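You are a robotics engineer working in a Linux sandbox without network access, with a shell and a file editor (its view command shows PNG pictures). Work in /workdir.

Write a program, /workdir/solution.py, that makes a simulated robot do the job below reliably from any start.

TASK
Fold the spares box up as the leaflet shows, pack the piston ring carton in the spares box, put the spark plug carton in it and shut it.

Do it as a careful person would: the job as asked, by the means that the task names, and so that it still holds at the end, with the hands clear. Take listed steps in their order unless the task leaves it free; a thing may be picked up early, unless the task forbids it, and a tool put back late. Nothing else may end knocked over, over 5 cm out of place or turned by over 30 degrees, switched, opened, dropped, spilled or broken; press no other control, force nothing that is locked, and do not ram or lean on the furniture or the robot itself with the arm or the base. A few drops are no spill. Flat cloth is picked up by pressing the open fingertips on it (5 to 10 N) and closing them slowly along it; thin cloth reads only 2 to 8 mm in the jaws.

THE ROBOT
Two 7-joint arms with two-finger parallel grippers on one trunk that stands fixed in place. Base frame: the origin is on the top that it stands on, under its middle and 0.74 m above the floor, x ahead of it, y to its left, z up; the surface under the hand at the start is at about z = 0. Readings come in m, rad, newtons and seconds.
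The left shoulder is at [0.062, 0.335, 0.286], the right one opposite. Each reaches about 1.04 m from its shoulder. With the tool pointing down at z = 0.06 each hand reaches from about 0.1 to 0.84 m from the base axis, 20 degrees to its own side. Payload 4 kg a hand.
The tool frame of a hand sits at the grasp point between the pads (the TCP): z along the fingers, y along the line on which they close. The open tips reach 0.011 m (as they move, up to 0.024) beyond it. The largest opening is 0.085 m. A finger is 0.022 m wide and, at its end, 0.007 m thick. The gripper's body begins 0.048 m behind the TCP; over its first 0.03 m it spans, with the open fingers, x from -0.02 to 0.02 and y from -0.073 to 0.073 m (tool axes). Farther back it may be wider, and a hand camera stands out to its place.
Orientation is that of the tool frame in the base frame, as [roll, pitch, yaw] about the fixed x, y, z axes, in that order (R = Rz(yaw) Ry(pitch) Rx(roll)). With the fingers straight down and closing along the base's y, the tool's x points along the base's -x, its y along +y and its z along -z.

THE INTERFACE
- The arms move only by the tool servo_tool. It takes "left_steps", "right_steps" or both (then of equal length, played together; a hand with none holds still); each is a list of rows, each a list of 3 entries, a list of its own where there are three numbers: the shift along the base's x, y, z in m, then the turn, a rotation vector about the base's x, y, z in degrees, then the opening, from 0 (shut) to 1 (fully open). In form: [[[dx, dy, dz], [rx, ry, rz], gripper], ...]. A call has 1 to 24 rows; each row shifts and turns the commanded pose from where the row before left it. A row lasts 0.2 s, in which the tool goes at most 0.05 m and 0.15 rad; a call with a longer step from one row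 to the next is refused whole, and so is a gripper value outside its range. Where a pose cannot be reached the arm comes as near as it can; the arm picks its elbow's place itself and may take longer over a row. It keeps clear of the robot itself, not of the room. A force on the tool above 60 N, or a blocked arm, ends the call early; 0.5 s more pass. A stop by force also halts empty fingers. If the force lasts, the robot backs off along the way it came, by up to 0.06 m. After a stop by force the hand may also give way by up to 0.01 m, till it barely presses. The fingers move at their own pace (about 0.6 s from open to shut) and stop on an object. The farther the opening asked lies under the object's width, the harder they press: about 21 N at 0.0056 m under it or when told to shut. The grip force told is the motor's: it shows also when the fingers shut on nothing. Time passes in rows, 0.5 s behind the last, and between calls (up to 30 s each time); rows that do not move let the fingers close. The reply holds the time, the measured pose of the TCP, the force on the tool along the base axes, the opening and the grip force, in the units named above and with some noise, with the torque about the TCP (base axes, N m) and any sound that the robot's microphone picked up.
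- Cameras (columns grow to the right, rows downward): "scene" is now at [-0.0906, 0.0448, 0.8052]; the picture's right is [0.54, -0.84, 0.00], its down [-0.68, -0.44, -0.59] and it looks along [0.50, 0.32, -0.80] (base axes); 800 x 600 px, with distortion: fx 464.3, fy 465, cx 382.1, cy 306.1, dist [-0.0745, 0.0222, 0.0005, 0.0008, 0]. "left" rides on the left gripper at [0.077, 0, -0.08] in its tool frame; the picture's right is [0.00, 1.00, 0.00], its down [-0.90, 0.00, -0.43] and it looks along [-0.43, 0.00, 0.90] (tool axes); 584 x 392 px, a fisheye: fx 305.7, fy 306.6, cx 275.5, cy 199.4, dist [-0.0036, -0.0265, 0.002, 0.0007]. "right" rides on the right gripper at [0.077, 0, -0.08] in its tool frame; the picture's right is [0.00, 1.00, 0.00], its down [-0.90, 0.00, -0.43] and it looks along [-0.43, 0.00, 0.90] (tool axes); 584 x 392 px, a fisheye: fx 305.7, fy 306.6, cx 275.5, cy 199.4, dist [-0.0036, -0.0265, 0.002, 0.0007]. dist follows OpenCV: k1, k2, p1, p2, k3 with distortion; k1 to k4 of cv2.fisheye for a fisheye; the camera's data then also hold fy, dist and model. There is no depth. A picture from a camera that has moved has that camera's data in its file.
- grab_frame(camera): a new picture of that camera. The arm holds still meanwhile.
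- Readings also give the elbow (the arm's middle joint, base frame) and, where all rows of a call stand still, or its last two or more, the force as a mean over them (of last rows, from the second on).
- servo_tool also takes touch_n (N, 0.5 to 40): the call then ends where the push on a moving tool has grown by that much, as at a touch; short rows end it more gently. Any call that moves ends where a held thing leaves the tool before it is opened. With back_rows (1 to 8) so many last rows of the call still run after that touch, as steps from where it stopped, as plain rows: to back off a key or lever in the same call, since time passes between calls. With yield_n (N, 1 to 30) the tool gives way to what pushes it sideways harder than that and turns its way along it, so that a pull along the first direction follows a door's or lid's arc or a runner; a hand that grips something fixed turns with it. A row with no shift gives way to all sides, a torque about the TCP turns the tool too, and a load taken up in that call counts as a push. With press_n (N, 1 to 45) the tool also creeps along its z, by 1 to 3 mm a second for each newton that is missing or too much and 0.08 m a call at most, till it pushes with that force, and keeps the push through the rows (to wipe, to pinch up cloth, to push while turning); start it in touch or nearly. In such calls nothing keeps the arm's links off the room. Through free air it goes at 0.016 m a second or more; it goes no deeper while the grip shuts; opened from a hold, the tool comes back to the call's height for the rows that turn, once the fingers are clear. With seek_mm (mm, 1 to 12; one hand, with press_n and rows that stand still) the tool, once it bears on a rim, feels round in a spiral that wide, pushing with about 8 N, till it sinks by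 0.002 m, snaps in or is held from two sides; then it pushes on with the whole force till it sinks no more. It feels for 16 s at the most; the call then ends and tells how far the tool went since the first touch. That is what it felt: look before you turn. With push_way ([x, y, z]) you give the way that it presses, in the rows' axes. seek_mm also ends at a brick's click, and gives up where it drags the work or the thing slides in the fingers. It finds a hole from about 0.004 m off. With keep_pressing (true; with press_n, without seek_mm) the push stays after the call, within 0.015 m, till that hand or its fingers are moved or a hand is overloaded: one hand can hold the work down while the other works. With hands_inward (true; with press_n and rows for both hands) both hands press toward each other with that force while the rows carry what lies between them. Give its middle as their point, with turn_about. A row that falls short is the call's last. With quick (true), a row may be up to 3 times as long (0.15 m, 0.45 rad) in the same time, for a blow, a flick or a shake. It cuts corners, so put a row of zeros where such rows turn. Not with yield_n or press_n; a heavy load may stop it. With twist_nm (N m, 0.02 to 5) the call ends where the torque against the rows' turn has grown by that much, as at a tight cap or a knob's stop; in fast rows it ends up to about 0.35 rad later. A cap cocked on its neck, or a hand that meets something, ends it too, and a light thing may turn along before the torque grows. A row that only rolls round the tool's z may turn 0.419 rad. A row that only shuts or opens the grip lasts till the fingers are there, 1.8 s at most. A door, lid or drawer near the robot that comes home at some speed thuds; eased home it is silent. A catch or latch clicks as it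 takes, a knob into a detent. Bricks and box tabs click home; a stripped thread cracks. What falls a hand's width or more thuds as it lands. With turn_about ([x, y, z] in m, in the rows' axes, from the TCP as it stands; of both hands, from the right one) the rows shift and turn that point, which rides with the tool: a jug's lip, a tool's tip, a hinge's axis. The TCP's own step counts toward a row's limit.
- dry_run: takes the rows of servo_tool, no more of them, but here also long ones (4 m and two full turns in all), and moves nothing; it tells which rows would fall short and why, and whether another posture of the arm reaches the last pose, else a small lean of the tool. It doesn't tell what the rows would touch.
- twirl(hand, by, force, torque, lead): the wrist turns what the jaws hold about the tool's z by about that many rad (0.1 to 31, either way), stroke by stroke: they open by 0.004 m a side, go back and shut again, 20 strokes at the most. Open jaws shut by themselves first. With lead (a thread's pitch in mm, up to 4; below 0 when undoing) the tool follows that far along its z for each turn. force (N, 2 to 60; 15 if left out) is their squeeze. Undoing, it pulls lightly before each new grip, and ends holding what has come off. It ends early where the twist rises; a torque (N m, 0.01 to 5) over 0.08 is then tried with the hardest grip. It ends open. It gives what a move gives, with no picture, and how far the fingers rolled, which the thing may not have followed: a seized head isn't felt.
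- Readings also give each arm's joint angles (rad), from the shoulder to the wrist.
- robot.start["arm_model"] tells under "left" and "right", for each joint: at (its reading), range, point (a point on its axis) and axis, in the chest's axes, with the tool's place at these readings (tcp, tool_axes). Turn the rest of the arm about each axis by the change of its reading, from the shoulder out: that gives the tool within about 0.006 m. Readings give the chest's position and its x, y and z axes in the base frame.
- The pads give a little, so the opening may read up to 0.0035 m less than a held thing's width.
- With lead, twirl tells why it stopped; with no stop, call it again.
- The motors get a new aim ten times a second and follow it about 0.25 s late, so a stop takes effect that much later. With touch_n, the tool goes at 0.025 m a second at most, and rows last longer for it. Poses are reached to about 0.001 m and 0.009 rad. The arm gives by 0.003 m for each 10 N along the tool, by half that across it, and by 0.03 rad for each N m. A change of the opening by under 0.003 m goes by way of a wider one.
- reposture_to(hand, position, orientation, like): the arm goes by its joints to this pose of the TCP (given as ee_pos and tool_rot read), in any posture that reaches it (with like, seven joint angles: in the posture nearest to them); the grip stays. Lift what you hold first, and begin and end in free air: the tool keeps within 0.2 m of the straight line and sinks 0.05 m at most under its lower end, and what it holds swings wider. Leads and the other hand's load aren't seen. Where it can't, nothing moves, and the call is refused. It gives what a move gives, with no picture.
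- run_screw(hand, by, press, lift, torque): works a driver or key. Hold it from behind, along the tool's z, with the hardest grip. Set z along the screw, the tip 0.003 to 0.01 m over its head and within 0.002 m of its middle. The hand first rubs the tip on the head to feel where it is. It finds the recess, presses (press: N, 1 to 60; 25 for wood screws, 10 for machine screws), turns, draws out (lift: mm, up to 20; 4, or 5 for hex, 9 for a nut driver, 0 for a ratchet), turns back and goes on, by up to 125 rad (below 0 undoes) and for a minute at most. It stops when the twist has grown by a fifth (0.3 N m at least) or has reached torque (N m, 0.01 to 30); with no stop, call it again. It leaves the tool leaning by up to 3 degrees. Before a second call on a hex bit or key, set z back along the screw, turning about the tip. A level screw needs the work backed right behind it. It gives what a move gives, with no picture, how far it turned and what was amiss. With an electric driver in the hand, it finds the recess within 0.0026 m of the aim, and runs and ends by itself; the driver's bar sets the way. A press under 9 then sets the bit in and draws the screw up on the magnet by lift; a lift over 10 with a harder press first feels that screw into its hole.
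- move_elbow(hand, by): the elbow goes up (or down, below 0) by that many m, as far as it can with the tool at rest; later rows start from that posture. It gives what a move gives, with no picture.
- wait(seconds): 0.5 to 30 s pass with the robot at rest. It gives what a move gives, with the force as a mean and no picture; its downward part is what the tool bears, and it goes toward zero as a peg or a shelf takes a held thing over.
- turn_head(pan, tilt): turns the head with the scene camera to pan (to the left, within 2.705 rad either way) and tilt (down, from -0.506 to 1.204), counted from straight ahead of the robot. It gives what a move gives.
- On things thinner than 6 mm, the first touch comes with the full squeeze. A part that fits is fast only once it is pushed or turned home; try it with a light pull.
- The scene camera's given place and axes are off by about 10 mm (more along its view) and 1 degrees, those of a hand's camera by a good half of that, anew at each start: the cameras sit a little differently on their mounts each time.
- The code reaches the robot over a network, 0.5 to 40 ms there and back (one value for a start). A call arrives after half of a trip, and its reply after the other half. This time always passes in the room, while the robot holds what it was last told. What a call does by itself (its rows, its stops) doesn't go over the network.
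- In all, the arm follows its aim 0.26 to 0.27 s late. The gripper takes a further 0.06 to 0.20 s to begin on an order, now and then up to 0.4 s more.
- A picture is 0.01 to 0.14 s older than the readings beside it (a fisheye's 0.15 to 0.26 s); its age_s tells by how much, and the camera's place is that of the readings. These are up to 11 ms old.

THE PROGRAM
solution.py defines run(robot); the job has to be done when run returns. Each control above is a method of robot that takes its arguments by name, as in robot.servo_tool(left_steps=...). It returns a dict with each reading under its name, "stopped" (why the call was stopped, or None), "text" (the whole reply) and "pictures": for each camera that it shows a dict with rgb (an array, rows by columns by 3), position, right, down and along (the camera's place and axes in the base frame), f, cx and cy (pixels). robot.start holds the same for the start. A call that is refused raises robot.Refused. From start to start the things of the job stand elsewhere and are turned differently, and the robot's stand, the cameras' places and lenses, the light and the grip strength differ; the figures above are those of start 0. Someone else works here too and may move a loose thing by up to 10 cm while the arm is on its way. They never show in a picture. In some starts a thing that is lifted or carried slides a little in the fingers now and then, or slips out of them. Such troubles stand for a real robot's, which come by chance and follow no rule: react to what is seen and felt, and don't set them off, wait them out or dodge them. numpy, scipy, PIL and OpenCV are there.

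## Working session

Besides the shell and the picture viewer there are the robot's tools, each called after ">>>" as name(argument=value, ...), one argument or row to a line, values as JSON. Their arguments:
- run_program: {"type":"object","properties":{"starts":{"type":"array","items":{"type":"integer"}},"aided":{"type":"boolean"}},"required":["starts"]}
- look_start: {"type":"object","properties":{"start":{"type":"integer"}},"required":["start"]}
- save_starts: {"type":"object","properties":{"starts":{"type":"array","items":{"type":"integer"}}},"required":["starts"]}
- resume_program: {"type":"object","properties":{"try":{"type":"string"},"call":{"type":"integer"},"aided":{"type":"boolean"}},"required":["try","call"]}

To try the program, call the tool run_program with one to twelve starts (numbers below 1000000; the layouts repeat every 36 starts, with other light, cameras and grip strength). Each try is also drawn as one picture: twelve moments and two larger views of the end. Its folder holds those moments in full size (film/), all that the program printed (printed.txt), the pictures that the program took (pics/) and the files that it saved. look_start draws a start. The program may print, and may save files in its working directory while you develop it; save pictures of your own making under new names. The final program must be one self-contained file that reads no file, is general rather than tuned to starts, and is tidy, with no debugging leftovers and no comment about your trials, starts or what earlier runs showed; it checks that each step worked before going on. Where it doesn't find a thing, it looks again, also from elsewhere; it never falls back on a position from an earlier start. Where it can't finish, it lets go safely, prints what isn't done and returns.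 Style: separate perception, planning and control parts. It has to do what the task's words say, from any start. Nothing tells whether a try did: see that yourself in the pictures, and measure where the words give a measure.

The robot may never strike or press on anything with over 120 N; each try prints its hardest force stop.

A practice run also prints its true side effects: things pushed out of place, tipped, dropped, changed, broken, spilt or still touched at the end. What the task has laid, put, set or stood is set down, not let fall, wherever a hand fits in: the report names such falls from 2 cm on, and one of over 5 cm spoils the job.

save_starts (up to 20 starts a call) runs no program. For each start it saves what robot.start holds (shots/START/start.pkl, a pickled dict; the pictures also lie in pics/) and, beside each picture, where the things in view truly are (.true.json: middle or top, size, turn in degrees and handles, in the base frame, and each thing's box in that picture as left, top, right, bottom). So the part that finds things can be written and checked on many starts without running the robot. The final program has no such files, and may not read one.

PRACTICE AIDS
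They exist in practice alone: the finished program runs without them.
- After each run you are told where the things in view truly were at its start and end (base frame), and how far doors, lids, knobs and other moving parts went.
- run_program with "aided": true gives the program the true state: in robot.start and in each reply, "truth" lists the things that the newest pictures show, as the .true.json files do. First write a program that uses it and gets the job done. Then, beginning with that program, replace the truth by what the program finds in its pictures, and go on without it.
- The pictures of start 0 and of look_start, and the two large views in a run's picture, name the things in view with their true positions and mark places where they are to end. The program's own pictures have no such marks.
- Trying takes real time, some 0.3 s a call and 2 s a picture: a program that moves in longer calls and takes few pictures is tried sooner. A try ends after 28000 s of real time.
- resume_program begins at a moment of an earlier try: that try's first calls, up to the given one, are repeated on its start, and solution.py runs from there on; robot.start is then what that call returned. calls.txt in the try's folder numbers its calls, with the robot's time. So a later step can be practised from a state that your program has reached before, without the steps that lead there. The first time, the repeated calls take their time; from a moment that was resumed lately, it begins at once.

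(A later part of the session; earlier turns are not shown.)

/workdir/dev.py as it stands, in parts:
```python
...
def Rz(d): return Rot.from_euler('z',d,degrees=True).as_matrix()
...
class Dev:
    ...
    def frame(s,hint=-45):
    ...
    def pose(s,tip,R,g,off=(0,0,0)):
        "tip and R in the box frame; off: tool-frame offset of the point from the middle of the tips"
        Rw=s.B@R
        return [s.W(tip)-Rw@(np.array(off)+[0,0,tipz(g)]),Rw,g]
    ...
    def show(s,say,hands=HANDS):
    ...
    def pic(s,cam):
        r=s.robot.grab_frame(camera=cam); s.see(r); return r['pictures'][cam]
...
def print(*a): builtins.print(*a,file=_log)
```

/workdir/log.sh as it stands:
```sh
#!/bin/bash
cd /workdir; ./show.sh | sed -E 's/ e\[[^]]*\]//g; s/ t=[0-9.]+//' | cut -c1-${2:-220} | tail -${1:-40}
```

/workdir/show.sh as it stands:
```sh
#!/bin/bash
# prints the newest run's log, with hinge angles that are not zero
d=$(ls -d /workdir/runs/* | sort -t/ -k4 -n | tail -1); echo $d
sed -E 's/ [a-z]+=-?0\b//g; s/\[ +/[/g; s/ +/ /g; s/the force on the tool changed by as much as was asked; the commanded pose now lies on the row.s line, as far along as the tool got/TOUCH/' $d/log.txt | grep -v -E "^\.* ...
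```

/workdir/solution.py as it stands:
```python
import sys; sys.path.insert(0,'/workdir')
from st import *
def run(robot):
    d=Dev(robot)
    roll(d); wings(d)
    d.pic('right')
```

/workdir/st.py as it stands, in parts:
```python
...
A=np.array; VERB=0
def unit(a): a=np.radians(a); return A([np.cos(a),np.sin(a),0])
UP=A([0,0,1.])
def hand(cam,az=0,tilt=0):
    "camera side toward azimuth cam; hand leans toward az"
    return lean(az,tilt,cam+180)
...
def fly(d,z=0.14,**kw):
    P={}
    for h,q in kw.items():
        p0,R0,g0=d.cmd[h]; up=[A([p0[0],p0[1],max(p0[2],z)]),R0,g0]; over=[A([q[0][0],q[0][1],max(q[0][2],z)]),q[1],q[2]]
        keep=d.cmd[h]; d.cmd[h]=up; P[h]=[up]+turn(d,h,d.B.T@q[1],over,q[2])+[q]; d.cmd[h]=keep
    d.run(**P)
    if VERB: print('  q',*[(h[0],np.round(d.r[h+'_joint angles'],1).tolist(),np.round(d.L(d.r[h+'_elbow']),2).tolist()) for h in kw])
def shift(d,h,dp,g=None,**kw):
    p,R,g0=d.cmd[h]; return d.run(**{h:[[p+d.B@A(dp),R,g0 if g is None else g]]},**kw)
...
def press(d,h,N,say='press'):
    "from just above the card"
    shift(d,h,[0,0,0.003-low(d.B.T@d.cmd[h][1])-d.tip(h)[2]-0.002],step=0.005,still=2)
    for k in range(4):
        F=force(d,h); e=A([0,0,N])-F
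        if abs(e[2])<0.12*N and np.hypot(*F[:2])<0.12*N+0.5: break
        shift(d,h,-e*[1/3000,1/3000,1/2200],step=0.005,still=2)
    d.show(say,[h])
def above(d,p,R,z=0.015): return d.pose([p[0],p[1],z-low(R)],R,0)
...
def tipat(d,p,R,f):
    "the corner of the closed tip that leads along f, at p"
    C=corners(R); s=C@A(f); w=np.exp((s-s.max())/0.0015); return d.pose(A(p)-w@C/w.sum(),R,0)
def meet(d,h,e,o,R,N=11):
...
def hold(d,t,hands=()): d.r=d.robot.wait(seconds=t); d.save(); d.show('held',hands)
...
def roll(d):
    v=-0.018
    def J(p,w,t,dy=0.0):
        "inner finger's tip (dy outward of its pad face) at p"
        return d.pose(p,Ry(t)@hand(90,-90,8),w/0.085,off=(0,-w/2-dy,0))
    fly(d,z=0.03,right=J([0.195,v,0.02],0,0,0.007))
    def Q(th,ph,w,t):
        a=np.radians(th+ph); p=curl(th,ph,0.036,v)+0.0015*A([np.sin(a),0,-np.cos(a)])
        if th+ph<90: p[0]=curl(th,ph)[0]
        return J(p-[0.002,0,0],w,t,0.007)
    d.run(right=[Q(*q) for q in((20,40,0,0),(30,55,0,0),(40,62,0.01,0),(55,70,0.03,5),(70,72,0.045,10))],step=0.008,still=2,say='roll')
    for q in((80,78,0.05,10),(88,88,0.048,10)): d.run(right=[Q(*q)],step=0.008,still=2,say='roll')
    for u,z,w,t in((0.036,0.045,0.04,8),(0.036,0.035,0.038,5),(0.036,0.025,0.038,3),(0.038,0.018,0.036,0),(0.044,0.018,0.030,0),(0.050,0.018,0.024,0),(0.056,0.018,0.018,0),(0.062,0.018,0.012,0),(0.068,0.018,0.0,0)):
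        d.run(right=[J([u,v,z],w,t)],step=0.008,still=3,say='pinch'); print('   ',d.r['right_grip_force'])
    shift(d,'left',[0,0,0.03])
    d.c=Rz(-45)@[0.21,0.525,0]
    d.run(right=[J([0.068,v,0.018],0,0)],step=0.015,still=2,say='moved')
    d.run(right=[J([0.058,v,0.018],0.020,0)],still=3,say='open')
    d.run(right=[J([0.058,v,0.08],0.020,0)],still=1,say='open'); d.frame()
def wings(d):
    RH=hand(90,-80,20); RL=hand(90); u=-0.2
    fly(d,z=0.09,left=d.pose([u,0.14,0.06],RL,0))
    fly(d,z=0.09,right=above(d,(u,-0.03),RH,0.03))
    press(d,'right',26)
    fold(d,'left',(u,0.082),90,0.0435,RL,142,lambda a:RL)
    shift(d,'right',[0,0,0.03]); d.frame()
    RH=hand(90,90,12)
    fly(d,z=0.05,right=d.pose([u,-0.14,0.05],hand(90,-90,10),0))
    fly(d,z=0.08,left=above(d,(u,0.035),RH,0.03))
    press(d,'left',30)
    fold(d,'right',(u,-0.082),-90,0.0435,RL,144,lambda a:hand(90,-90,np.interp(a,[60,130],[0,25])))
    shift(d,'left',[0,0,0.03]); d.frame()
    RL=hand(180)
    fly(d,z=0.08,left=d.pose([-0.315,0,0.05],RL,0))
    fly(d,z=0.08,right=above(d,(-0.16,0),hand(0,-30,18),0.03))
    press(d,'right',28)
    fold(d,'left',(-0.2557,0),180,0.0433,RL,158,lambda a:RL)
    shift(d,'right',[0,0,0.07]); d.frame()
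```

```bash
cd /workdir; ./log.sh 90 | sed -E 's/ y0 t0//; s/ w0//; s/ (lbe|rbe|lfe|rfe|ls|rs)=(8|9)[0-9]//g' | grep -v -E "^(e130)"
```

```text
/workdir/runs/029_start14
resumed from /workdir/runs/028_start14/state.pkl
roll r:tip[87.5 -18.5 75.2] F[1.3 -0.2 2. ] w45 box[0. 0. 1.] | fw=67 iw=10 wt=62 
roll r:tip[73.5 -18.6 68.4] F[0.6 0.9 3. ] w51 box[0. 0. 1.] | fw=79 iw=10 wt=66 
roll r:tip[61.9 -18.9 57.8] F[0.3 -0.8 2.9] w49 box[0. 0. 1.] | fw=87 iw=10 wt=74 
pinch r:tip[56.1 -18.6 43.3] F[0.3 -0.1 3.2] w40 box[0. 0. 1.] | fw=88 iw=12 wt=96 
 0.5
pinch r:tip[54.8 -18. 36.3] F[0.2 -1. 5.5] w39 box[0. 0. 1.] | fw=88 iw=23 wt=98 
 0.4
pinch r:tip[54.6 -18.2 25.4] F[-0.4 0.7 4.1] w38 box[0. 0. 1.] | fw=88 iw=36 wt=97 
 0.7
pinch r:tip[54.9 -19.1 18.1] F[-1.7 0.2 2. ] w38 box[0. 0. 1.] | fw=88 iw=45 wt=97 
 2.6
pinch r:tip[58.7 -19.2 17.8] F[-1.7 -0.7 0.9] w29 box[0. 0. 1.] | fw=89 iw=54 wt=97 
 3.1
pinch r:tip[61.4 -19.2 17.2] F[-3.1 0.6 -0. ] w24 box[0. 0. 1.] | fw=89 iw=61 wt=97 
 3.1
pinch r:tip[62. -19. 17.2] F[-5.4 1.7 -1.4] w23 box[0. 0. 1.] | fw=89 iw=63 wt=96 
 10.7
pinch r:tip[63.2 -18.9 17.3] F[-6.4 0.8 -0.9] w21 box[0. 0. 1.] | fw=89 iw=73 wt=90 
 17.9
pinch r:tip[63.7 -18.9 17.7] F[-5.8 2. -0.3] w20 box[0. 0. 1.] | fw=89 iw=78 wt=86 
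 18.3
moved r:tip[69. -18.9 18.5] F[0.7 0.2 1.6] w18 box[5. -0. 2.] | fw=89 iw=84 lbe=70 wt=82 
open r:tip[69.6 -18.9 18.1] F[0.1 0.3 1.7] w22 box[7. 0. 2.] | fw=89 iw=75 lbe=70 wt=87 
open r:tip[68.2 -18.9 80. ] F[0.8 0.1 0. ] w22 box[10. -1. 50.] y0 t11 | bw=1 fw=88 iw=74 lbe=70 ll=2 wt=86 
press r:tip[-200.1 -29. 23.4] F[1. -1.9 24.3] w18 box[-265. -11. 2.] y1 t0 | fw=89 iw=84 lbe=70 llw=2 wt=82 
met l:tip[-198.8 136.5 -0.7] F[1.3 10.8 0.3] box[-265. -11. 2.] y1 t0 | fw=89 iw=86 lbe=70 wt=81 
arc l:tip[-198.3 120.3 25. ] F[-0.1 -0.8 0. ] box[-266. -10. 2.] y1 t0 | fw=89 iw=86 lbe=70 wt=81 
off l:tip[-198.7 145.5 2.6] F[-0.2 -0.2 -0.3] box[-266. -10. 2.] y1 t0 | fw=89 iw=87 lbe=70 wt=80 
up l:tip[-199.2 95.9 36. ] F[0.4 0.1 0.7] box[-266. -10. 2.] y1 t0 | fw=89 iw=88 lbe=70 wt=80 
over l:tip[-198.4 86.2 33.7] F[-1.8 23.8 13.7] box[-265. -12. 2.] | fw=89 iw=88 lbe=70 wt=80 
held l:tip[-198. 84.9 33.2] F[-1.8 22.1 13.2] box[-265. -14. 2.] | fw=89 iw=90 lbe=70 wt=78 
back l:tip[-199.1 107. 33.5] F[0.4 -1.3 1.2] box[-265. -14. 2.] | fw=89 iw=91 lbe=70 wt=78 
SHORT r:tip[-33.9 -64.7 38.7] F[0.8 0.5 0.4] w12 box[-99. -48. 12.] y0 t5 | bw=3 fw=90 iw=104 lbe=70 llw=1 ll=1 wt=71 right hand out of reach, approached as far as the arm can: row 5 (row
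[0.042, 0.635, 0.421, 1.967, -0.428, 0.625, -0.129] [1.115, 1.105, -0.578, 1.002, 0.78, 0.965, -0.958]
```

```bash
cd /workdir; grep -n "" runs/029_start14/calls.txt | sed -n '106,122p' | tr '\n' ';'; python3 - <<'E'
s=open('st.py').read()
i=s.index("    for u,z,w,t in((0.036,0.045"); j=s.index("def wings")
s=s[:i]+'''    d.run(right=[J([u,v,z],w,t) for u,z,w,t in((0.036,0.045,0.04,8),(0.036,0.035,0.038,5),(0.036,0.025,0.038,3),(0.037,0.015,0.038,0),(0.038,0.006,0.037,0))],step=0.008,still=1,say='down')
    for u,z,w,t in((0.046,0.006,0.028,0),(0.056,0.006,0.018,0),(0.068,0.006,0.0,0),(0.068,0.006,0.0,0),(0.068,0.006,0.0,0)):
        d.run(right=[J([u,v,z],w,t)],step=0.008,still=4,say='pinch'); print('   ',d.r['right_grip_force'])
    shift(d,'left',[0,0,0.08])
    d.c=Rz(-45)@[0.21,0.525,0]
    d.run(right=[J([0.068,v,0.006],0,0)],step=0.015,still=2,say='moved')
    d.run(right=[J([0.053,v,0.006],0.030,0)],still=3,say='open')
    d.run(right=[J([0.053,v,0.08],0.030,0)],still=1,say='open'); d.frame()
'''+s[j:]
open('st.py','w').write(s)
E
sed -i 's/roll(d); wings(d)/roll(d)/' solution.py
```

```text
106:106 218.2 s servo_tool;107:107 222.3 s servo_tool;108:108 226.9 s servo_tool;109:109 228.2 s servo_tool;110:110 229.8 s servo_tool;111:111 231.3 s servo_tool;112:112 232.9 s servo_tool;113:113 234.5 s servo_tool;114:114 236.4 s servo_tool;115:115 237.7 s servo_tool;116:116 239.1 s servo_tool;117:117 240.4 s servo_tool;118:118 241.8 s servo_tool;119:119 243.2 s servo_tool;120:120 244.2 s servo_tool;121:121 246.6 s servo_tool;122:122 247.9 s servo_tool;
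```

>>> resume_program(
  try="028_start14",
  call=106,
  aided=true,
)

```text
start 14: the program ran to its end; ended at 247 s after 15 calls; force stops 0; side effects: none; picture: runs/030_start14/film.png
truly, at the start (base frame, m): spares box middle [0.421, 0.282, 0.002], turned 48.0 degrees; piston ring carton middle [0.58, 0.014, 0.009], turned 60.0 degrees; spares box inside top [0.42, 0.283, 0.003], turned 48.0 degrees; spark plug carton middle [0.673, 0.068, 0.011], turned 50.0 degrees; spares box right back ear middle [0.424, 0.43, 0.002], turned to 0.0 degrees (shut 90.0, open 0.0); spares box right side middle [0.496, 0.365, 0.002], turned to -0.0 degrees (shut 90.0, open 0.0); spares box back wall middle [0.349, 0.347, 0.002], turned to -0.0 degrees (shut 90.0, open 0.0); spares box right lid wing middle [0.346, 0.486, 0.002], turned to 0.0 degrees (shut 90.0, open 0.0); spares box right front ear middle [0.569, 0.3, 0.002], turned to -0.0 degrees (shut 90.0, open 0.0); bottle cap middle [0.587, -0.615, 0.194], turned 135.0 degrees; spares box lid middle [0.28, 0.408, 0.002], turned to 0.0 degrees (shut 90.0, open 0.0); spares box front wall middle [0.494, 0.217, 0.002], turned to -0.0 degrees (shut 90.0, open 0.0); spares box wall top middle [0.515, 0.197, 0.002], turned to -0.0 degrees (shut 90.0, open 0.0); spares box left back ear middle [0.274, 0.263, 0.002], turned to 0.0 degrees (shut 90.0, open 0.0); spares box left side middle [0.346, 0.198, 0.002], turned to -0.0 degrees (shut 90.0, open 0.0); spares box inner wall middle [0.536, 0.178, 0.002], turned to -0.0 degrees (shut 90.0, open 0.0)
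truly, at the end (base frame, m): spares box middle [0.521, 0.222, 0.002], turned 45.0 degrees; piston ring carton middle [0.58, 0.014, 0.009], turned 60.0 degrees; spares box inside top [0.52, 0.223, 0.003], turned 45.0 degrees; spark plug carton middle [0.673, 0.068, 0.011], turned 50.0 degrees; spares box wall top middle [0.569, 0.173, 0.053], turned to 74.9 degrees (shut 90.0, open 0.0); spares box inner wall middle [0.566, 0.176, 0.029], turned to 104.1 degrees (shut 90.0, open 0.0); spares box front wall middle [0.571, 0.171, 0.027], turned to 89.7 degrees (shut 90.0, open 0.0); spares box left front ear middle [0.528, 0.133, 0.027], turned to 89.6 degrees (shut 90.0, open 0.0); spares box left back ear middle [0.43, 0.23, 0.027], turned to 86.8 degrees (shut 90.0, open 0.0); spares box back wall middle [0.452, 0.291, 0.002], turned to -0.3 degrees (shut 90.0, open 0.0); spares box right front ear middle [0.61, 0.213, 0.027], turned to 89.6 degrees (shut 90.0, open 0.0); spares box lid middle [0.388, 0.356, 0.002], turned to 0.2 degrees (shut 90.0, open 0.0); spares box left side middle [0.459, 0.161, 0.027], turned to 89.6 degrees (shut 90.0, open 0.0); spares box right back ear middle [0.513, 0.312, 0.027], turned to 87.8 degrees (shut 90.0, open 0.0); spares box left lid wing middle [0.314, 0.287, 0.002], turned to 0.1 degrees (shut 90.0, open 0.0); spares box right side middle [0.582, 0.283, 0.027], turned to 89.8 degrees (shut 90.0, open 0.0)
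truly, parts that move: spares box right back ear turns from 90 (shut) to 0 (open) degrees: 0 at the start, 0 to 87.9 on the way, 87.8 at the end; spares box right side turns from 90 (shut) to 0 (open) degrees: -0 at the start, -0 to 90.1 on the way, 89.8 at the end; spares box back wall turns from 90 (shut) to 0 (open) degrees: -0 at the start, -0.4 to 0.2 on the way, -0.3 at the end; spares box right lid wing turns from 90 (shut) to 0 (open) degrees: 0 at the start, 0 to 0 on the way, 0 at the end; spares box right front ear turns from 90 (shut) to 0 (open) degrees: -0 at the start, -0 to 92.4 on the way, 89.6 at the end; spares box lid turns from 90 (shut) to 0 (open) degrees: 0 at the start, -0.1 to 0.2 on the way, 0.2 at the end; spares box front wall turns from 90 (shut) to 0 (open) degrees: -0 at the start, -0 to 89.9 on the way, 89.7 at the end; spares box wall top turns from 90 (shut) to 0 (open) degrees: -0 at the start, -0 to 97.1 on the way, 74.9 at the end
```

```bash
cd /workdir; ./log.sh 90 | sed -E 's/ y0 t0//; s/ w0//; s/ (lbe|rbe|lfe|rfe|ls|rs)=(8|9)[0-9]//g' | grep -v -E "^(e130)"
```

```text
/workdir/runs/030_start14
resumed from /workdir/runs/028_start14/state.pkl
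roll r:tip[87.5 -18.5 75.2] F[1.3 -0.2 2. ] w45 box[0. 0. 1.] | fw=67 iw=10 wt=62 
roll r:tip[73.5 -18.6 68.4] F[0.6 0.9 3. ] w51 box[0. 0. 1.] | fw=79 iw=10 wt=66 
roll r:tip[61.9 -18.9 57.8] F[0.3 -0.8 2.9] w49 box[0. 0. 1.] | fw=87 iw=10 wt=74 
down r:tip[55.8 -18.5 6.1] F[-2.3 2.3 0.8] w39 box[0. 0. 1.] | fw=88 iw=49 wt=97 
pinch r:tip[58.1 -19. 4.8] F[-4.1 2.6 0.2] w30 box[0. 0. 1.] y-1 t0 | fw=89 iw=59 wt=97 
 4.3
pinch r:tip[62.4 -19.1 5.1] F[-4.2 1.7 0.8] w22 box[0. 0. 1.] y-1 t0 | fw=89 iw=84 wt=82 
 6.2
pinch r:tip[68.5 -19.1 5.5] F[-2.2 0.7 1.2] w9 box[0. 0. 1.] y-1 t0 | fw=90 iw=108 wt=72 
 14.2
pinch r:tip[68.5 -19.1 5.5] F[-2.2 -0.6 0.2] w9 box[0. 0. 1.] y-1 t0 | fw=90 iw=108 wt=72 
 13.9
pinch r:tip[68.5 -19.1 5.5] F[-2.3 -0.9 -0.2] w9 box[0. 0. 1.] y-1 t0 | fw=90 iw=108 wt=72 
 14.1
moved r:tip[68.9 -18.9 5.5] F[-0.1 0.1 0.2] w9 box[1. -0. 2.] | fw=90 iw=108 wt=73 
open r:tip[69.2 -19. 5.4] F[-0.2 0.1 0.1] w30 box[1. 0. 2.] | fw=90 iw=104 wt=75 
open r:tip[67.7 -19.2 80.5] F[-0.1 0.6 0.5] w30 box[1. 0. 2.] | fw=90 iw=104 wt=75 
```

```bash
cd /workdir; grep -i -E "click|sound|heard" runs/0{25,29,30}*/log.txt | cut -c1-400; python3 - <<'E'
s=open('st.py').read()
s=s.replace("(0.038,0.006,0.037,0))]","(0.038,0.008,0.037,0))]")
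s=s.replace("((0.046,0.006,0.028,0),(0.056,0.006,0.018,0),(0.068,0.006,0.0,0),(0.068,0.006,0.0,0),(0.068,0.006,0.0,0))","((0.046,0.008,0.028,0),(0.056,0.008,0.018,0),(0.068,0.008,0.0,0),(0.068,0.006,0.0,0),(0.068,0.004,0.0,0),(0.068,0.002,0.0,0),(0.068,0.0,0.0,0))")
s=s.replace("print('   ',d.r['right_grip_force'])","print('   ',d.r['right_grip_force'],[k for k in d.r if 'sound' in k])")
open('st.py','w').write(s)
E
```

```text
(no output)
```

>>> resume_program(
  try="028_start14",
  call=106,
  aided=true,
)

```text
start 14: the program ran to its end; ended at 249 s after 17 calls; force stops 0; side effects: none; picture: runs/031_start14/film.png
truly, at the start (base frame, m): spares box middle [0.421, 0.282, 0.002], turned 48.0 degrees; piston ring carton middle [0.58, 0.014, 0.009], turned 60.0 degrees; spares box inside top [0.42, 0.283, 0.003], turned 48.0 degrees; spark plug carton middle [0.673, 0.068, 0.011], turned 50.0 degrees; spares box right back ear middle [0.424, 0.43, 0.002], turned to 0.0 degrees (shut 90.0, open 0.0); spares box right side middle [0.496, 0.365, 0.002], turned to -0.0 degrees (shut 90.0, open 0.0); spares box back wall middle [0.349, 0.347, 0.002], turned to -0.0 degrees (shut 90.0, open 0.0); spares box right lid wing middle [0.346, 0.486, 0.002], turned to 0.0 degrees (shut 90.0, open 0.0); spares box right front ear middle [0.569, 0.3, 0.002], turned to -0.0 degrees (shut 90.0, open 0.0); bottle cap middle [0.587, -0.615, 0.194], turned 135.0 degrees; spares box lid middle [0.28, 0.408, 0.002], turned to 0.0 degrees (shut 90.0, open 0.0); spares box front wall middle [0.494, 0.217, 0.002], turned to -0.0 degrees (shut 90.0, open 0.0); spares box wall top middle [0.515, 0.197, 0.002], turned to -0.0 degrees (shut 90.0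, open 0.0); spares box left back ear middle [0.274, 0.263, 0.002], turned to 0.0 degrees (shut 90.0, open 0.0); spares box left side middle [0.346, 0.198, 0.002], turned to -0.0 degrees (shut 90.0, open 0.0); spares box inner wall middle [0.536, 0.178, 0.002], turned to -0.0 degrees (shut 90.0, open 0.0)
truly, at the end (base frame, m): spares box middle [0.521, 0.222, 0.002], turned 45.0 degrees; piston ring carton middle [0.58, 0.014, 0.009], turned 60.0 degrees; spares box inside top [0.52, 0.223, 0.003], turned 45.0 degrees; spark plug carton middle [0.673, 0.068, 0.011], turned 50.0 degrees; spares box wall top middle [0.57, 0.173, 0.054], turned to 74.2 degrees (shut 90.0, open 0.0); spares box inner wall middle [0.567, 0.176, 0.029], turned to 104.7 degrees (shut 90.0, open 0.0); spares box front wall middle [0.572, 0.171, 0.027], turned to 89.7 degrees (shut 90.0, open 0.0); spares box left front ear middle [0.529, 0.133, 0.027], turned to 89.6 degrees (shut 90.0, open 0.0); spares box left back ear middle [0.431, 0.23, 0.027], turned to 86.8 degrees (shut 90.0, open 0.0); spares box back wall middle [0.453, 0.291, 0.002], turned to 0.0 degrees (shut 90.0, open 0.0); spares box right front ear middle [0.61, 0.214, 0.027], turned to 89.6 degrees (shut 90.0, open 0.0); spares box lid middle [0.388, 0.356, 0.002], turned to -0.0 degrees (shut 90.0, open 0.0); spares box left side middle [0.46, 0.161, 0.027], turned to 89.6 degrees (shut 90.0, open 0.0); spares box right back ear middle [0.514, 0.312, 0.027], turned to 87.8 degrees (shut 90.0, open 0.0); spares box left lid wing middle [0.314, 0.287, 0.002], turned to 0.1 degrees (shut 90.0, open 0.0); spares box right side middle [0.583, 0.283, 0.027], turned to 89.9 degrees (shut 90.0, open 0.0)
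truly, parts that move: spares box right back ear turns from 90 (shut) to 0 (open) degrees: 0 at the start, 0 to 87.9 on the way, 87.8 at the end; spares box right side turns from 90 (shut) to 0 (open) degrees: -0 at the start, -0 to 90.2 on the way, 89.9 at the end; spares box back wall turns from 90 (shut) to 0 (open) degrees: -0 at the start, -0 to 0.2 on the way, 0 at the end; spares box right lid wing turns from 90 (shut) to 0 (open) degrees: 0 at the start, 0 to 0 on the way, 0 at the end; spares box right front ear turns from 90 (shut) to 0 (open) degrees: -0 at the start, -0 to 92.4 on the way, 89.6 at the end; spares box lid turns from 90 (shut) to 0 (open) degrees: 0 at the start, -0.2 to 0 on the way, -0 at the end; spares box front wall turns from 90 (shut) to 0 (open) degrees: -0 at the start, -0 to 90 on the way, 89.7 at the end; spares box wall top turns from 90 (shut) to 0 (open) degrees: -0 at the start, -0 to 97.1 on the way, 74.2 at the end
```

```bash
cd /workdir; ./log.sh 22 300 | sed -E 's/ y0 t0//; s/ w0//; s/ (lbe|rbe|lfe|rfe|ls|rs)=(8|9)[0-9]//g' | grep -v -E "^(e130)"
```

```text
resumed from /workdir/runs/028_start14/state.pkl
roll r:tip[87.5 -18.5 75.2] F[1.3 -0.2 2. ] w45 box[0. 0. 1.] | fw=67 iw=10 wt=62 
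roll r:tip[73.5 -18.6 68.4] F[0.6 0.9 3. ] w51 box[0. 0. 1.] | fw=79 iw=10 wt=66 
roll r:tip[61.9 -18.9 57.8] F[0.3 -0.8 2.9] w49 box[0. 0. 1.] | fw=87 iw=10 wt=74 
down r:tip[56. -18.8 8.2] F[-2. 1.4 1.7] w39 box[0. 0. 1.] | fw=88 iw=50 wt=97 
pinch r:tip[59.1 -19.3 5.1] F[-3.1 2.8 0.2] w28 box[0. 0. 1.] y-1 t0 | fw=89 iw=61 wt=97 
 2.5 []
pinch r:tip[61.9 -19.5 4.9] F[-5.1 3.1 0.1] w23 box[0. 0. 2.] y-1 t0 | fw=89 iw=80 wt=85 
 10.3 []
pinch r:tip[68.8 -20. 6. ] F[-2. 0.9 0.3] w10 box[1. -1. 2.] y-1 t0 | fw=90 iw=109 wt=71 
 18.2 []
pinch r:tip[68.8 -19.7 6. ] F[-1.2 -2.4 0. ] w10 box[1. -1. 1.] y-1 t0 | fw=90 iw=109 wt=71 
 17.3 []
pinch r:tip[68.8 -19.6 6. ] F[-1.5 -4. 1. ] w10 box[1. -1. 1.] y-1 t0 | fw=90 iw=109 wt=71 
 17.9 []
pinch r:tip[68.8 -19.4 5.9] F[-1.3 -5.5 4. ] w10 box[0. 0. 1.] y-1 t0 | fw=90 iw=109 wt=71 
 18.3 []
pinch r:tip[68.8 -19.3 5.9] F[-1. -7.3 6.7] w10 box[0. 0. 1.] y-1 t0 | fw=90 iw=109 wt=71 
 17.6 []
moved r:tip[70.1 -18.2 5.9] F[0.1 0.1 0.6] w9 box[1. 0. 2.] | fw=90 iw=108 wt=72 
open r:tip[69.6 -19. 6.3] F[-0.1 -0.1 -0.2] w31 box[1. 0. 2.] | fw=90 iw=105 wt=74 
open r:tip[69.5 -19.4 81.1] F[0.8 -1.1 0.4] w31 box[1. 0. 2.] | fw=90 iw=105 wt=74 
```

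```bash
cd /workdir; tail -2 runs/031_start14/calls.txt; cat > solution.py <<'E'
import sys; sys.path.insert(0,'/workdir')
from st import *
def run(robot):
    d=Dev(robot); v=-0.018
    R=hand(90,-90,8)
    d.run(right=[above(d,(0.067,v),R,0.08)],still=3)
    for z in(0.057,0.055,0.053,0.051,0.049,0.047,0.06):
        r=d.run(right=[above(d,(0.066,v),R,z)],step=0.004,still=2,say='z%.0f'%(z*1000))
    print(r['text']); print(list(r))
    fly(d,z=0.12,right=d.pose([0.06,-0.03,0.10],hand(180,-90,10),0)); d.pic('right')
E
```

```text
122 249.4 s servo_tool
123 249.4 s grab_frame
```

>>> resume_program(
  try="031_start14",
  call=122,
  aided=true,
)

```text
start 14: the program ran to its end; ended at 265 s after 10 calls; force stops 0; side effects: none; picture: runs/032_start14/film.png
truly, at the start (base frame, m): spares box middle [0.421, 0.282, 0.002], turned 48.0 degrees; piston ring carton middle [0.58, 0.014, 0.009], turned 60.0 degrees; spares box inside top [0.42, 0.283, 0.003], turned 48.0 degrees; spark plug carton middle [0.673, 0.068, 0.011], turned 50.0 degrees; spares box right back ear middle [0.424, 0.43, 0.002], turned to 0.0 degrees (shut 90.0, open 0.0); spares box right side middle [0.496, 0.365, 0.002], turned to -0.0 degrees (shut 90.0, open 0.0); spares box back wall middle [0.349, 0.347, 0.002], turned to -0.0 degrees (shut 90.0, open 0.0); spares box right lid wing middle [0.346, 0.486, 0.002], turned to 0.0 degrees (shut 90.0, open 0.0); spares box right front ear middle [0.569, 0.3, 0.002], turned to -0.0 degrees (shut 90.0, open 0.0); bottle cap middle [0.587, -0.615, 0.194], turned 135.0 degrees; spares box lid middle [0.28, 0.408, 0.002], turned to 0.0 degrees (shut 90.0, open 0.0); spares box front wall middle [0.494, 0.217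, 0.002], turned to -0.0 degrees (shut 90.0, open 0.0); spares box wall top middle [0.515, 0.197, 0.002], turned to -0.0 degrees (shut 90.0, open 0.0); spares box left back ear middle [0.274, 0.263, 0.002], turned to 0.0 degrees (shut 90.0, open 0.0); spares box left side middle [0.346, 0.198, 0.002], turned to -0.0 degrees (shut 90.0, open 0.0); spares box inner wall middle [0.536, 0.178, 0.002], turned to -0.0 degrees (shut 90.0, open 0.0)
truly, at the end (base frame, m): spares box middle [0.521, 0.222, 0.002], turned 45.0 degrees; piston ring carton middle [0.58, 0.014, 0.009], turned 60.0 degrees; spares box inside top [0.52, 0.223, 0.003], turned 45.0 degrees; spark plug carton middle [0.673, 0.068, 0.011], turned 50.0 degrees; spares box wall top middle [0.57, 0.173, 0.053], turned to 80.8 degrees (shut 90.0, open 0.0); spares box left front ear middle [0.529, 0.133, 0.027], turned to 89.6 degrees (shut 90.0, open 0.0); spares box inner wall middle [0.567, 0.176, 0.028], turned to 98.3 degrees (shut 90.0, open 0.0); spares box front wall middle [0.572, 0.171, 0.027], turned to 89.5 degrees (shut 90.0, open 0.0); spares box left back ear middle [0.431, 0.23, 0.027], turned to 86.8 degrees (shut 90.0, open 0.0); spares box back wall middle [0.453, 0.291, 0.002], turned to -0.0 degrees (shut 90.0, open 0.0); spares box lid middle [0.388, 0.356, 0.002], turned to 0.0 degrees (shut 90.0, open 0.0); spares box left side middle [0.46, 0.161, 0.027], turned to 89.5 degrees (shut 90.0, open 0.0); spares box right back ear middle [0.514, 0.312, 0.027], turned to 87.8 degrees (shut 90.0, open 0.0); spares box right front ear middle [0.61, 0.214, 0.027], turned to 89.6 degrees (shut 90.0, open 0.0); spares box left lid wing middle [0.314, 0.287, 0.002], turned to 0.1 degrees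 (shut 90.0, open 0.0); spares box right lid wing middle [0.457, 0.429, 0.002], turned to 0.1 degrees (shut 90.0, open 0.0)
truly, parts that move: spares box right back ear turns from 90 (shut) to 0 (open) degrees: 0 at the start, 0 to 87.9 on the way, 87.8 at the end; spares box right side turns from 90 (shut) to 0 (open) degrees: -0 at the start, -0 to 90.2 on the way, 89.8 at the end; spares box back wall turns from 90 (shut) to 0 (open) degrees: -0 at the start, -0 to 0.2 on the way, -0 at the end; spares box right lid wing turns from 90 (shut) to 0 (open) degrees: 0 at the start, 0 to 0.1 on the way, 0.1 at the end; spares box right front ear turns from 90 (shut) to 0 (open) degrees: -0 at the start, -0 to 92.4 on the way, 89.6 at the end; spares box lid turns from 90 (shut) to 0 (open) degrees: 0 at the start, -0.2 to 0 on the way, 0 at the end; spares box front wall turns from 90 (shut) to 0 (open) degrees: -0 at the start, -0 to 90 on the way, 89.5 at the end; spares box wall top turns from 90 (shut) to 0 (open) degrees: -0 at the start, -0 to 97.1 on the way, 80.8 at the end
```

```bash
cd /workdir; ./log.sh 42 400 | sed -E 's/ y0 t0//; s/ w0//; s/ (lbe|rbe|lfe|rfe|ls|rs)=(8|9)[0-9]//g' | grep -v -E "^(left|right|chest|head)"
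```

```text
/workdir/runs/032_start14
resumed from /workdir/runs/031_start14/state.pkl
z57 r:tip[67.2 -18.3 58.4] F[0.1 -0. -0.2] box[1. 0. 2.] | fw=90 iw=105 wt=74 
z55 r:tip[67.2 -18.1 56.9] F[0.1 0.2 0.4] box[1. 0. 2.] | fw=90 iw=103 wt=76 
z53 r:tip[67.1 -18.2 56.3] F[-0.2 -0.7 2.2] box[1. 0. 2.] | fw=90 iw=100 wt=79 
z51 r:tip[66.9 -18.2 56. ] F[-0.1 -1.7 4.1] box[1. 0. 2.] | fw=90 iw=98 wt=81 heard: click, click
z49 r:tip[67. -18.1 55.9] F[-0.2 -2.9 7.1] box[1. 0. 2.] | fw=90 iw=98 wt=81 
z47 r:tip[67. -18.1 55.9] F[0.3 -2.1 9.4] box[1. 0. 2.] | fw=90 iw=98 wt=81 
z60 r:tip[67.1 -18.7 62.2] F[-0.2 -0. -0.1] box[1. 0. 2.] | fw=90 iw=98 wt=81 
time_s: 260.5
['stopped', 'text', 'time_s', 'left_ee_pos', 'left_tool_rot', 'left_force', 'left_mean force', 'left_torque', 'left_width', 'left_grip_force', 'left_joint angles', 'left_elbow', 'right_ee_pos', 'right_tool_rot', 'right_force', 'right_mean force', 'right_torque', 'right_width', 'right_grip_force', 'right_joint angles', 'right_elbow', "right joints allow a turn about the tool's z of", 'chest positio
```

```bash
cd /workdir
tail -4 runs/032_start14/calls.txt; cat > solution.py <<'E'
import sys; sys.path.insert(0,'/workdir')
from st import *
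def run(robot):
    d=Dev(robot); v=-0.018
    R=hand(90,-90,8)
    for z in(0.06,0.052,0.05,0.047,0.07):
        r=d.run(right=[above(d,(0.0595,v),R,z)],step=0.004,still=2,say='z%.0f'%(z*1000))
    print(list(r)[-5:]); d.frame()
    wings(d); d.pic('right'); d.pic('scene')
E
```

```text
129 258.7 s servo_tool
130 260.5 s servo_tool
131 264.6 s servo_tool
132 264.7 s grab_frame
```

>>> resume_program(
  try="032_start14",
  call=130,
  aided=true,
)

```text
start 14: the program ran to its end; ended at 381 s after 59 calls; force stops 0; side effects: none; picture: runs/033_start14/film.png
truly, at the start (base frame, m): spares box middle [0.421, 0.282, 0.002], turned 48.0 degrees; piston ring carton middle [0.58, 0.014, 0.009], turned 60.0 degrees; spares box inside top [0.42, 0.283, 0.003], turned 48.0 degrees; spark plug carton middle [0.673, 0.068, 0.011], turned 50.0 degrees; spares box right back ear middle [0.424, 0.43, 0.002], turned to 0.0 degrees (shut 90.0, open 0.0); spares box right side middle [0.496, 0.365, 0.002], turned to -0.0 degrees (shut 90.0, open 0.0); spares box back wall middle [0.349, 0.347, 0.002], turned to -0.0 degrees (shut 90.0, open 0.0); spares box right lid wing middle [0.346, 0.486, 0.002], turned to 0.0 degrees (shut 90.0, open 0.0); spares box right front ear middle [0.569, 0.3, 0.002], turned to -0.0 degrees (shut 90.0, open 0.0); bottle cap middle [0.587, -0.615, 0.194], turned 135.0 degrees; spares box lid middle [0.28, 0.408, 0.002], turned to 0.0 degrees (shut 90.0, open 0.0); spares box front wall middle [0.494, 0.217, 0.002], turned to -0.0 degrees (shut 90.0, open 0.0); spares box wall top middle [0.515, 0.197, 0.002], turned to -0.0 degrees (shut 90.0, open 0.0); spares box left back ear middle [0.274, 0.263, 0.002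], turned to 0.0 degrees (shut 90.0, open 0.0); spares box left side middle [0.346, 0.198, 0.002], turned to -0.0 degrees (shut 90.0, open 0.0); spares box inner wall middle [0.536, 0.178, 0.002], turned to -0.0 degrees (shut 90.0, open 0.0)
truly, at the end (base frame, m): spares box middle [0.522, 0.219, 0.002], turned 45.0 degrees; piston ring carton middle [0.58, 0.014, 0.009], turned 60.0 degrees; spares box inside top [0.521, 0.22, 0.003], turned 45.0 degrees; spark plug carton middle [0.673, 0.068, 0.011], turned 50.0 degrees; spares box lid flap middle [0.342, 0.398, 0.023], turned to 93.6 degrees (shut 90.0, open 0.0); spares box lid middle [0.388, 0.352, 0.002], turned to 0.0 degrees (shut 90.0, open 0.0); spares box back wall middle [0.453, 0.287, 0.002], turned to -0.0 degrees (shut 90.0, open 0.0); spares box left lid wing middle [0.326, 0.295, 0.021], turned to 83.1 degrees (shut 90.0, open 0.0); spares box left back ear middle [0.431, 0.227, 0.027], turned to 86.7 degrees (shut 90.0, open 0.0); spares box right lid wing middle [0.445, 0.414, 0.021], turned to 82.5 degrees (shut 90.0, open 0.0); spares box right back ear middle [0.514, 0.309, 0.027], turned to 87.7 degrees (shut 90.0, open 0.0); spares box left side middle [0.461, 0.157, 0.027], turned to 89.4 degrees (shut 90.0, open 0.0); spares box right side middle [0.583, 0.28, 0.027], turned to 89.7 degrees (shut 90.0, open 0.0); spares box inner wall middle [0.568, 0.173, 0.028], turned to 98.3 degrees (shut 90.0, open 0.0); spares box right front ear middle [0.611, 0.211, 0.027], turned to 89.6 degrees (shut 90.0, open 0.0); box leaflet middle [0.201, 0.045, 0.133], turned 132.0 degrees
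truly, parts that move: spares box right back ear turns from 90 (shut) to 0 (open) degrees: 0 at the start, 0 to 87.8 on the way, 87.7 at the end; spares box right side turns from 90 (shut) to 0 (open) degrees: -0 at the start, -0 to 89.9 on the way, 89.7 at the end; spares box back wall turns from 90 (shut) to 0 (open) degrees: -0 at the start, -0.1 to -0 on the way, -0 at the end; spares box right lid wing turns from 90 (shut) to 0 (open) degrees: 0 at the start, 0 to 139.7 on the way, 82.5 at the end; spares box right front ear turns from 90 (shut) to 0 (open) degrees: -0 at the start, -0 to 89.6 on the way, 89.6 at the end; spares box lid turns from 90 (shut) to 0 (open) degrees: 0 at the start, 0 to 0.1 on the way, 0 at the end; spares box front wall turns from 90 (shut) to 0 (open) degrees: -0 at the start, -0 to 89.7 on the way, 89.5 at the end; spares box wall top turns from 90 (shut) to 0 (open) degrees: -0 at the start, -0 to 80.8 on the way, 80.8 at the end
```

```bash
cd /workdir; ./log.sh 62 250 | sed -E 's/ y0 t0//; s/ w0//; s/ (lbe|rbe|lfe|rfe|ls|rs|fw)=(8|9)[0-9]//g' | grep -v -E "^(left|right|chest|head)"
```

```text
/workdir/runs/033_start14
resumed from /workdir/runs/032_start14/state.pkl
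z60 r:tip[60.9 -18.3 61.4] F[-0.2 0.1 0.4] box[1. 0. 2.] | iw=98 wt=81 
z52 r:tip[60.5 -19. 53.7] F[-0. 0.2 -0.1] box[1. 0. 2.] | iw=98 wt=81 
z50 r:tip[60.7 -18.4 51.4] F[0.2 -0. 0.1] box[3. 0. 2.] | iw=98 wt=81 
z47 r:tip[60.5 -18.2 50. ] F[0.2 -1.2 1.9] box[3. 0. 2.] | iw=98 wt=81 
z70 r:tip[60.6 -18.5 71.1] F[0.1 -0. 0. ] box[3. 0. 2.] | iw=98 wt=81 
['chest position', 'chest axes', 'head pan, tilt', 'truth', 'pictures']
press r:tip[-199.1 -29.7 6.1] F[1.2 -3.7 23.3] box[-0. 0. 2.] | iw=98 wt=81 
met l:tip[-199.7 136.6 1.2] F[-0.2 11.1 -0.7] box[-0. 0. 2.] | iw=98 rlw=3 wt=81 
arc l:tip[-199.8 126.4 27.7] F[-1.7 10. 3.6] box[-0. 0. 2.] | iw=98 rlw=42 wt=81 
off l:tip[-198.8 145.5 2.7] F[-0.2 0.4 -1.3] box[-0. 0. 2.] | iw=98 rlw=17 wt=81 
up l:tip[-199.3 96.3 35.9] F[-0.3 2.5 -0.3] box[-0. 0. 2.] | iw=98 rlw=88 wt=81 
over l:tip[-199.2 68.7 24.6] F[-1.1 2.3 3. ] box[-0. 0. 2.] | iw=98 rlw=139 wt=81 
held l:tip[-199.1 68.6 24.4] F[-0.9 1.2 2.5] box[-0. 0. 2.] | iw=98 rlw=140 wt=81 
back l:tip[-199.3 107.1 33.4] F[-0.8 -0.3 0. ] box[-0. 0. 2.] | iw=98 rlw=83 wt=81 
press l:tip[-199. 35.9 4.3] F[-2.2 -2.6 31.7] box[0. -0. 2.] | iw=98 rlw=83 
met r:tip[-199.2 -136.4 0.2] F[1.2 -11.3 4.2] box[0. -0. 2.] | iw=98 rlw=83 
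arc r:tip[-199.3 -127.2 26.7] F[0.4 -14.1 5.6] box[0. -0. 2.] | iw=98 llw=38 rlw=83 
off r:tip[-197.5 -145. 3.9] F[-0.5 0.5 0.5] box[0. -0. 2.] | iw=98 llw=14 rlw=83 
up r:tip[-198.9 -96.5 33. ] F[-0.6 -2.7 -1.9] box[0. -0. 2.] | iw=98 llw=86 rlw=83 
over r:tip[-199.1 -64.8 20.8] F[-0.3 -2.3 1.6] box[0. -0. 2.] | iw=98 llw=140 rlw=83 wt=81 
held r:tip[-198.7 -64.7 20.7] F[-0.8 -1.6 2. ] box[0. -0. 2.] | iw=98 llw=141 rlw=83 wt=81 
back r:tip[-199.4 -107.6 33.5] F[0.2 0.4 -0.5] box[0. -0. 2.] | iw=98 llw=83 rlw=83 
press r:tip[-159.7 0.4 5.5] F[0.3 -1.2 24.2] box[-0. 1. 2.] | iw=98 llw=83 rlw=83 wt=81 
met l:tip[-309.9 0.8 0.2] F[-13. -0.5 6.3] box[-0. 1. 2.] | iw=98 llw=83 rlw=82 wt=81 
arc l:tip[-300.3 1.1 26.1] F[-14.1 -1.6 6.6] box[1. 1. 2.] | iw=98 llw=83 lf=37 rlw=82 wt=81 
off l:tip[-317.2 1.3 2.2] F[0.6 0.2 0.5] box[1. 1. 2.] | iw=98 llw=83 lf=14 rlw=82 wt=81 
up l:tip[-269. 0.7 35.4] F[-2.5 0.8 0.6] box[1. 1. 2.] | iw=98 llw=83 lf=88 rlw=82 wt=81 
over l:tip[-234.2 0.5 15.8] F[-1.8 0.2 1.8] box[1. 1. 2.] | iw=98 llw=83 lf=158 rlw=82 wt=81 
held l:tip[-234.2 0.6 16. ] F[-1.7 -0.3 1.5] box[1. 1. 2.] | iw=98 llw=83 lf=158 rlw=82 wt=81 
back l:tip[-278.5 0.5 33.2] F[-0.2 -0.6 -0.5] box[1. 1. 2.] | iw=98 llw=83 lf=94 rlw=82 wt=81 
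```

```bash
cd /workdir
tail -3 runs/033_start14/calls.txt; cat >> st.py <<'E'
def lidpt(th,ph,r,out=0.0015):
    D=lambda a: A([-np.cos(np.radians(a)),0,np.sin(np.radians(a))])
    return A([-0.0716,0,0.0015])+0.0509*D(th)+r*D(th+ph)+out*D(th+ph-90)
def lidpose(d,th,ph,r=0.122,R=None):
    R=hand(180) if R is None else R
    if th+ph<85:
        e=lidpt(th,ph,0.1332,0); return tipat(d,[e[0]-0.0015+0.001,0,max(0.001,e[2]-0.010)],R,[1,0,0])
    a=np.radians(th+ph); return tipat(d,lidpt(th,ph,r),R,[np.sin(a),0,np.cos(a)])
def back(d):
    RL=hand(180); o=unit(180); L=0.1856
    fly(d,z=0.08,left=d.pose([-0.275,0,0.05],RL,0))
    fly(d,z=0.08,right=above(d,(0.02,-0.01),hand(0,-25,20),0.03))
    press(d,'right',24)
    P,now,pre=meet(d,'left',(-0.2572,0),o,RL,6); h0=now-o*L; h0[2]=0
    def arc(a):
        a=np.radians(a); return P(h0+o*((L-pre)*np.cos(a)-0.002*np.sin(a))+UP*(L-pre/2)*np.sin(a))
    d.run(left=[arc(a) for a in(1,2,3,5,7,10,13,16,20,24,28)],still=1,say='arc')
    d.run(left=[P(h0+o*(L*0.9+0.008)+UP*L*0.42),P(h0+o*(L+0.008)+UP*L*0.25),P(h0+o*(L+0.008)+UP*0.005)],step=0.02,say='off')
    d.run(left=[lidpose(d,a,0) for a in(5,10,15,20,30,40,50,60,70,80,90)],step=0.02,still=1,say='up')
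    d.run(left=[lidpose(d,90,a) for a in(5,10,15,20,25,30)],step=0.02,still=1,say='lid')
    hold(d,8,['left'])
    d.run(left=[lidpose(d,*a) for a in((90,15),(75,10),(60,10),(45,10))],step=0.03,still=1,say='back')
    shift(d,'right',[0,0,0.08]); d.frame()
def shut(d):
    R=hand(0,-10,25)
    fly(d,z=0.08,right=tipat(d,[0.0695,-0.015,0.07],R,[-1,0,0]))
    d.run(right=[tipat(d,[0.0695,-0.015,0.049],R,[-1,0,0])],step=0.005,still=2,say='hold')
    RL=hand(180,180,8)
    d.run(left=[lidpose(d,*a) for a in((55,15),(70,15),(85,15))],step=0.02,still=1,say='up')
    for a in((88,30,0.12),(88,45,0.11),(88,55,0.10),(85,63,0.10),(82,71,0.10),(82,76,0.10),(82,82,0.10),(84,88,0.10),(88,90,0.1),(88,94,0.1)):
        d.run(left=[lidpose(d,*a,RL)],step=0.01,still=2); d.show('shut%d'%a[1])
    hold(d,8,['left'])
    shift(d,'left',[0,0,0.01],step=0.003,still=2,say='up'); shift(d,'left',[0,0,0.08],step=0.02,still=2,say='up')
    shift(d,'right',[0.02,0,0.05],still=2,say='up')
E
cat > solution.py <<'E'
import sys; sys.path.insert(0,'/workdir')
from st import *
def run(robot):
    d=Dev(robot); d.frame()
    back(d); shut(d); d.pic('left'); d.pic('right')
E
```

```text
187 380.9 s servo_tool
188 380.9 s grab_frame
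189 381.0 s grab_frame
```

>>> resume_program(
  try="033_start14",
  call=187,
  aided=true,
)

```text
start 14: the program ran to its end; ended at 454 s after 36 calls; force stops 0; side effects: none; picture: runs/034_start14/film.png
truly, at the start (base frame, m): spares box middle [0.421, 0.282, 0.002], turned 48.0 degrees; piston ring carton middle [0.58, 0.014, 0.009], turned 60.0 degrees; spares box inside top [0.42, 0.283, 0.003], turned 48.0 degrees; spark plug carton middle [0.673, 0.068, 0.011], turned 50.0 degrees; spares box right back ear middle [0.424, 0.43, 0.002], turned to 0.0 degrees (shut 90.0, open 0.0); spares box right side middle [0.496, 0.365, 0.002], turned to -0.0 degrees (shut 90.0, open 0.0); spares box back wall middle [0.349, 0.347, 0.002], turned to -0.0 degrees (shut 90.0, open 0.0); spares box right lid wing middle [0.346, 0.486, 0.002], turned to 0.0 degrees (shut 90.0, open 0.0); spares box right front ear middle [0.569, 0.3, 0.002], turned to -0.0 degrees (shut 90.0, open 0.0); bottle cap middle [0.587, -0.615, 0.194], turned 135.0 degrees; spares box lid middle [0.28, 0.408, 0.002], turned to 0.0 degrees (shut 90.0, open 0.0); spares box front wall middle [0.494, 0.217, 0.002], turned to -0.0 degrees (shut 90.0, open 0.0); spares box wall top middle [0.515, 0.197, 0.002], turned to -0.0 degrees (shut 90.0, open 0.0); spares box left back ear middle [0.274, 0.263, 0.002], turned to 0.0 degrees (shut 90.0, open 0.0); spares box left side middle [0.346, 0.198, 0.002], turned to -0.0 degrees (shut 90.0, open 0.0); spares box inner wall middle [0.536, 0.178, 0.002], turned to -0.0 degrees (shut 90.0, open 0.0)
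truly, at the end (base frame, m): spares box middle [0.522, 0.218, 0.002], turned 45.0 degrees; piston ring carton middle [0.58, 0.014, 0.009], turned 60.0 degrees; spares box inside top [0.521, 0.219, 0.003], turned 45.0 degrees; spark plug carton middle [0.673, 0.068, 0.011], turned 50.0 degrees; spares box wall top middle [0.57, 0.17, 0.053], turned to 80.8 degrees (shut 90.0, open 0.0); spares box front wall middle [0.572, 0.167, 0.027], turned to 89.5 degrees (shut 90.0, open 0.0); spares box inner wall middle [0.567, 0.172, 0.028], turned to 98.3 degrees (shut 90.0, open 0.0); spares box left side middle [0.46, 0.157, 0.027], turned to 89.3 degrees (shut 90.0, open 0.0); spares box right side middle [0.583, 0.279, 0.027], turned to 89.6 degrees (shut 90.0, open 0.0); spares box right back ear middle [0.514, 0.308, 0.027], turned to 87.6 degrees (shut 90.0, open 0.0); spares box left back ear middle [0.431, 0.227, 0.027], turned to 86.7 degrees (shut 90.0, open 0.0); spares box back wall middle [0.453, 0.287, 0.002], turned to 2.0 degrees (shut 90.0, open 0.0); pebble middle [0.52, -0.042, 0.002], turned -175.0 degrees; fallen leaf middle [0.768, 0.073, 0.002], turned 100.0 degrees; sweet wrapper middle [0.514, -0.065, 0.0], its own corners [[0.527, -0.048, 0.0], [0.492, -0.067, 0.0], [0.5, -0.082, 0.0], [0.535, -0.064, 0.0]], 100% lying open; spares box lid middle [0.39, 0.351, 0.018], turned to 10.4 degrees (shut 90.0, open 0.0)
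truly, parts that move: spares box right back ear turns from 90 (shut) to 0 (open) degrees: 0 at the start, 0 to 87.8 on the way, 87.6 at the end; spares box right side turns from 90 (shut) to 0 (open) degrees: -0 at the start, -0 to 89.8 on the way, 89.6 at the end; spares box back wall turns from 90 (shut) to 0 (open) degrees: -0 at the start, -0.1 to 2 on the way, 2 at the end; spares box right lid wing turns from 90 (shut) to 0 (open) degrees: 0 at the start, 0 to 139.7 on the way, 82.5 at the end; spares box right front ear turns from 90 (shut) to 0 (open) degrees: -0 at the start, -0 to 89.6 on the way, 89.6 at the end; spares box lid turns from 90 (shut) to 0 (open) degrees: 0 at the start, 0 to 23.8 on the way, 10.4 at the end; spares box front wall turns from 90 (shut) to 0 (open) degrees: -0 at the start, -0 to 89.5 on the way, 89.5 at the end; spares box wall top turns from 90 (shut) to 0 (open) degrees: -0 at the start, -0 to 80.8 on the way, 80.8 at the end
```

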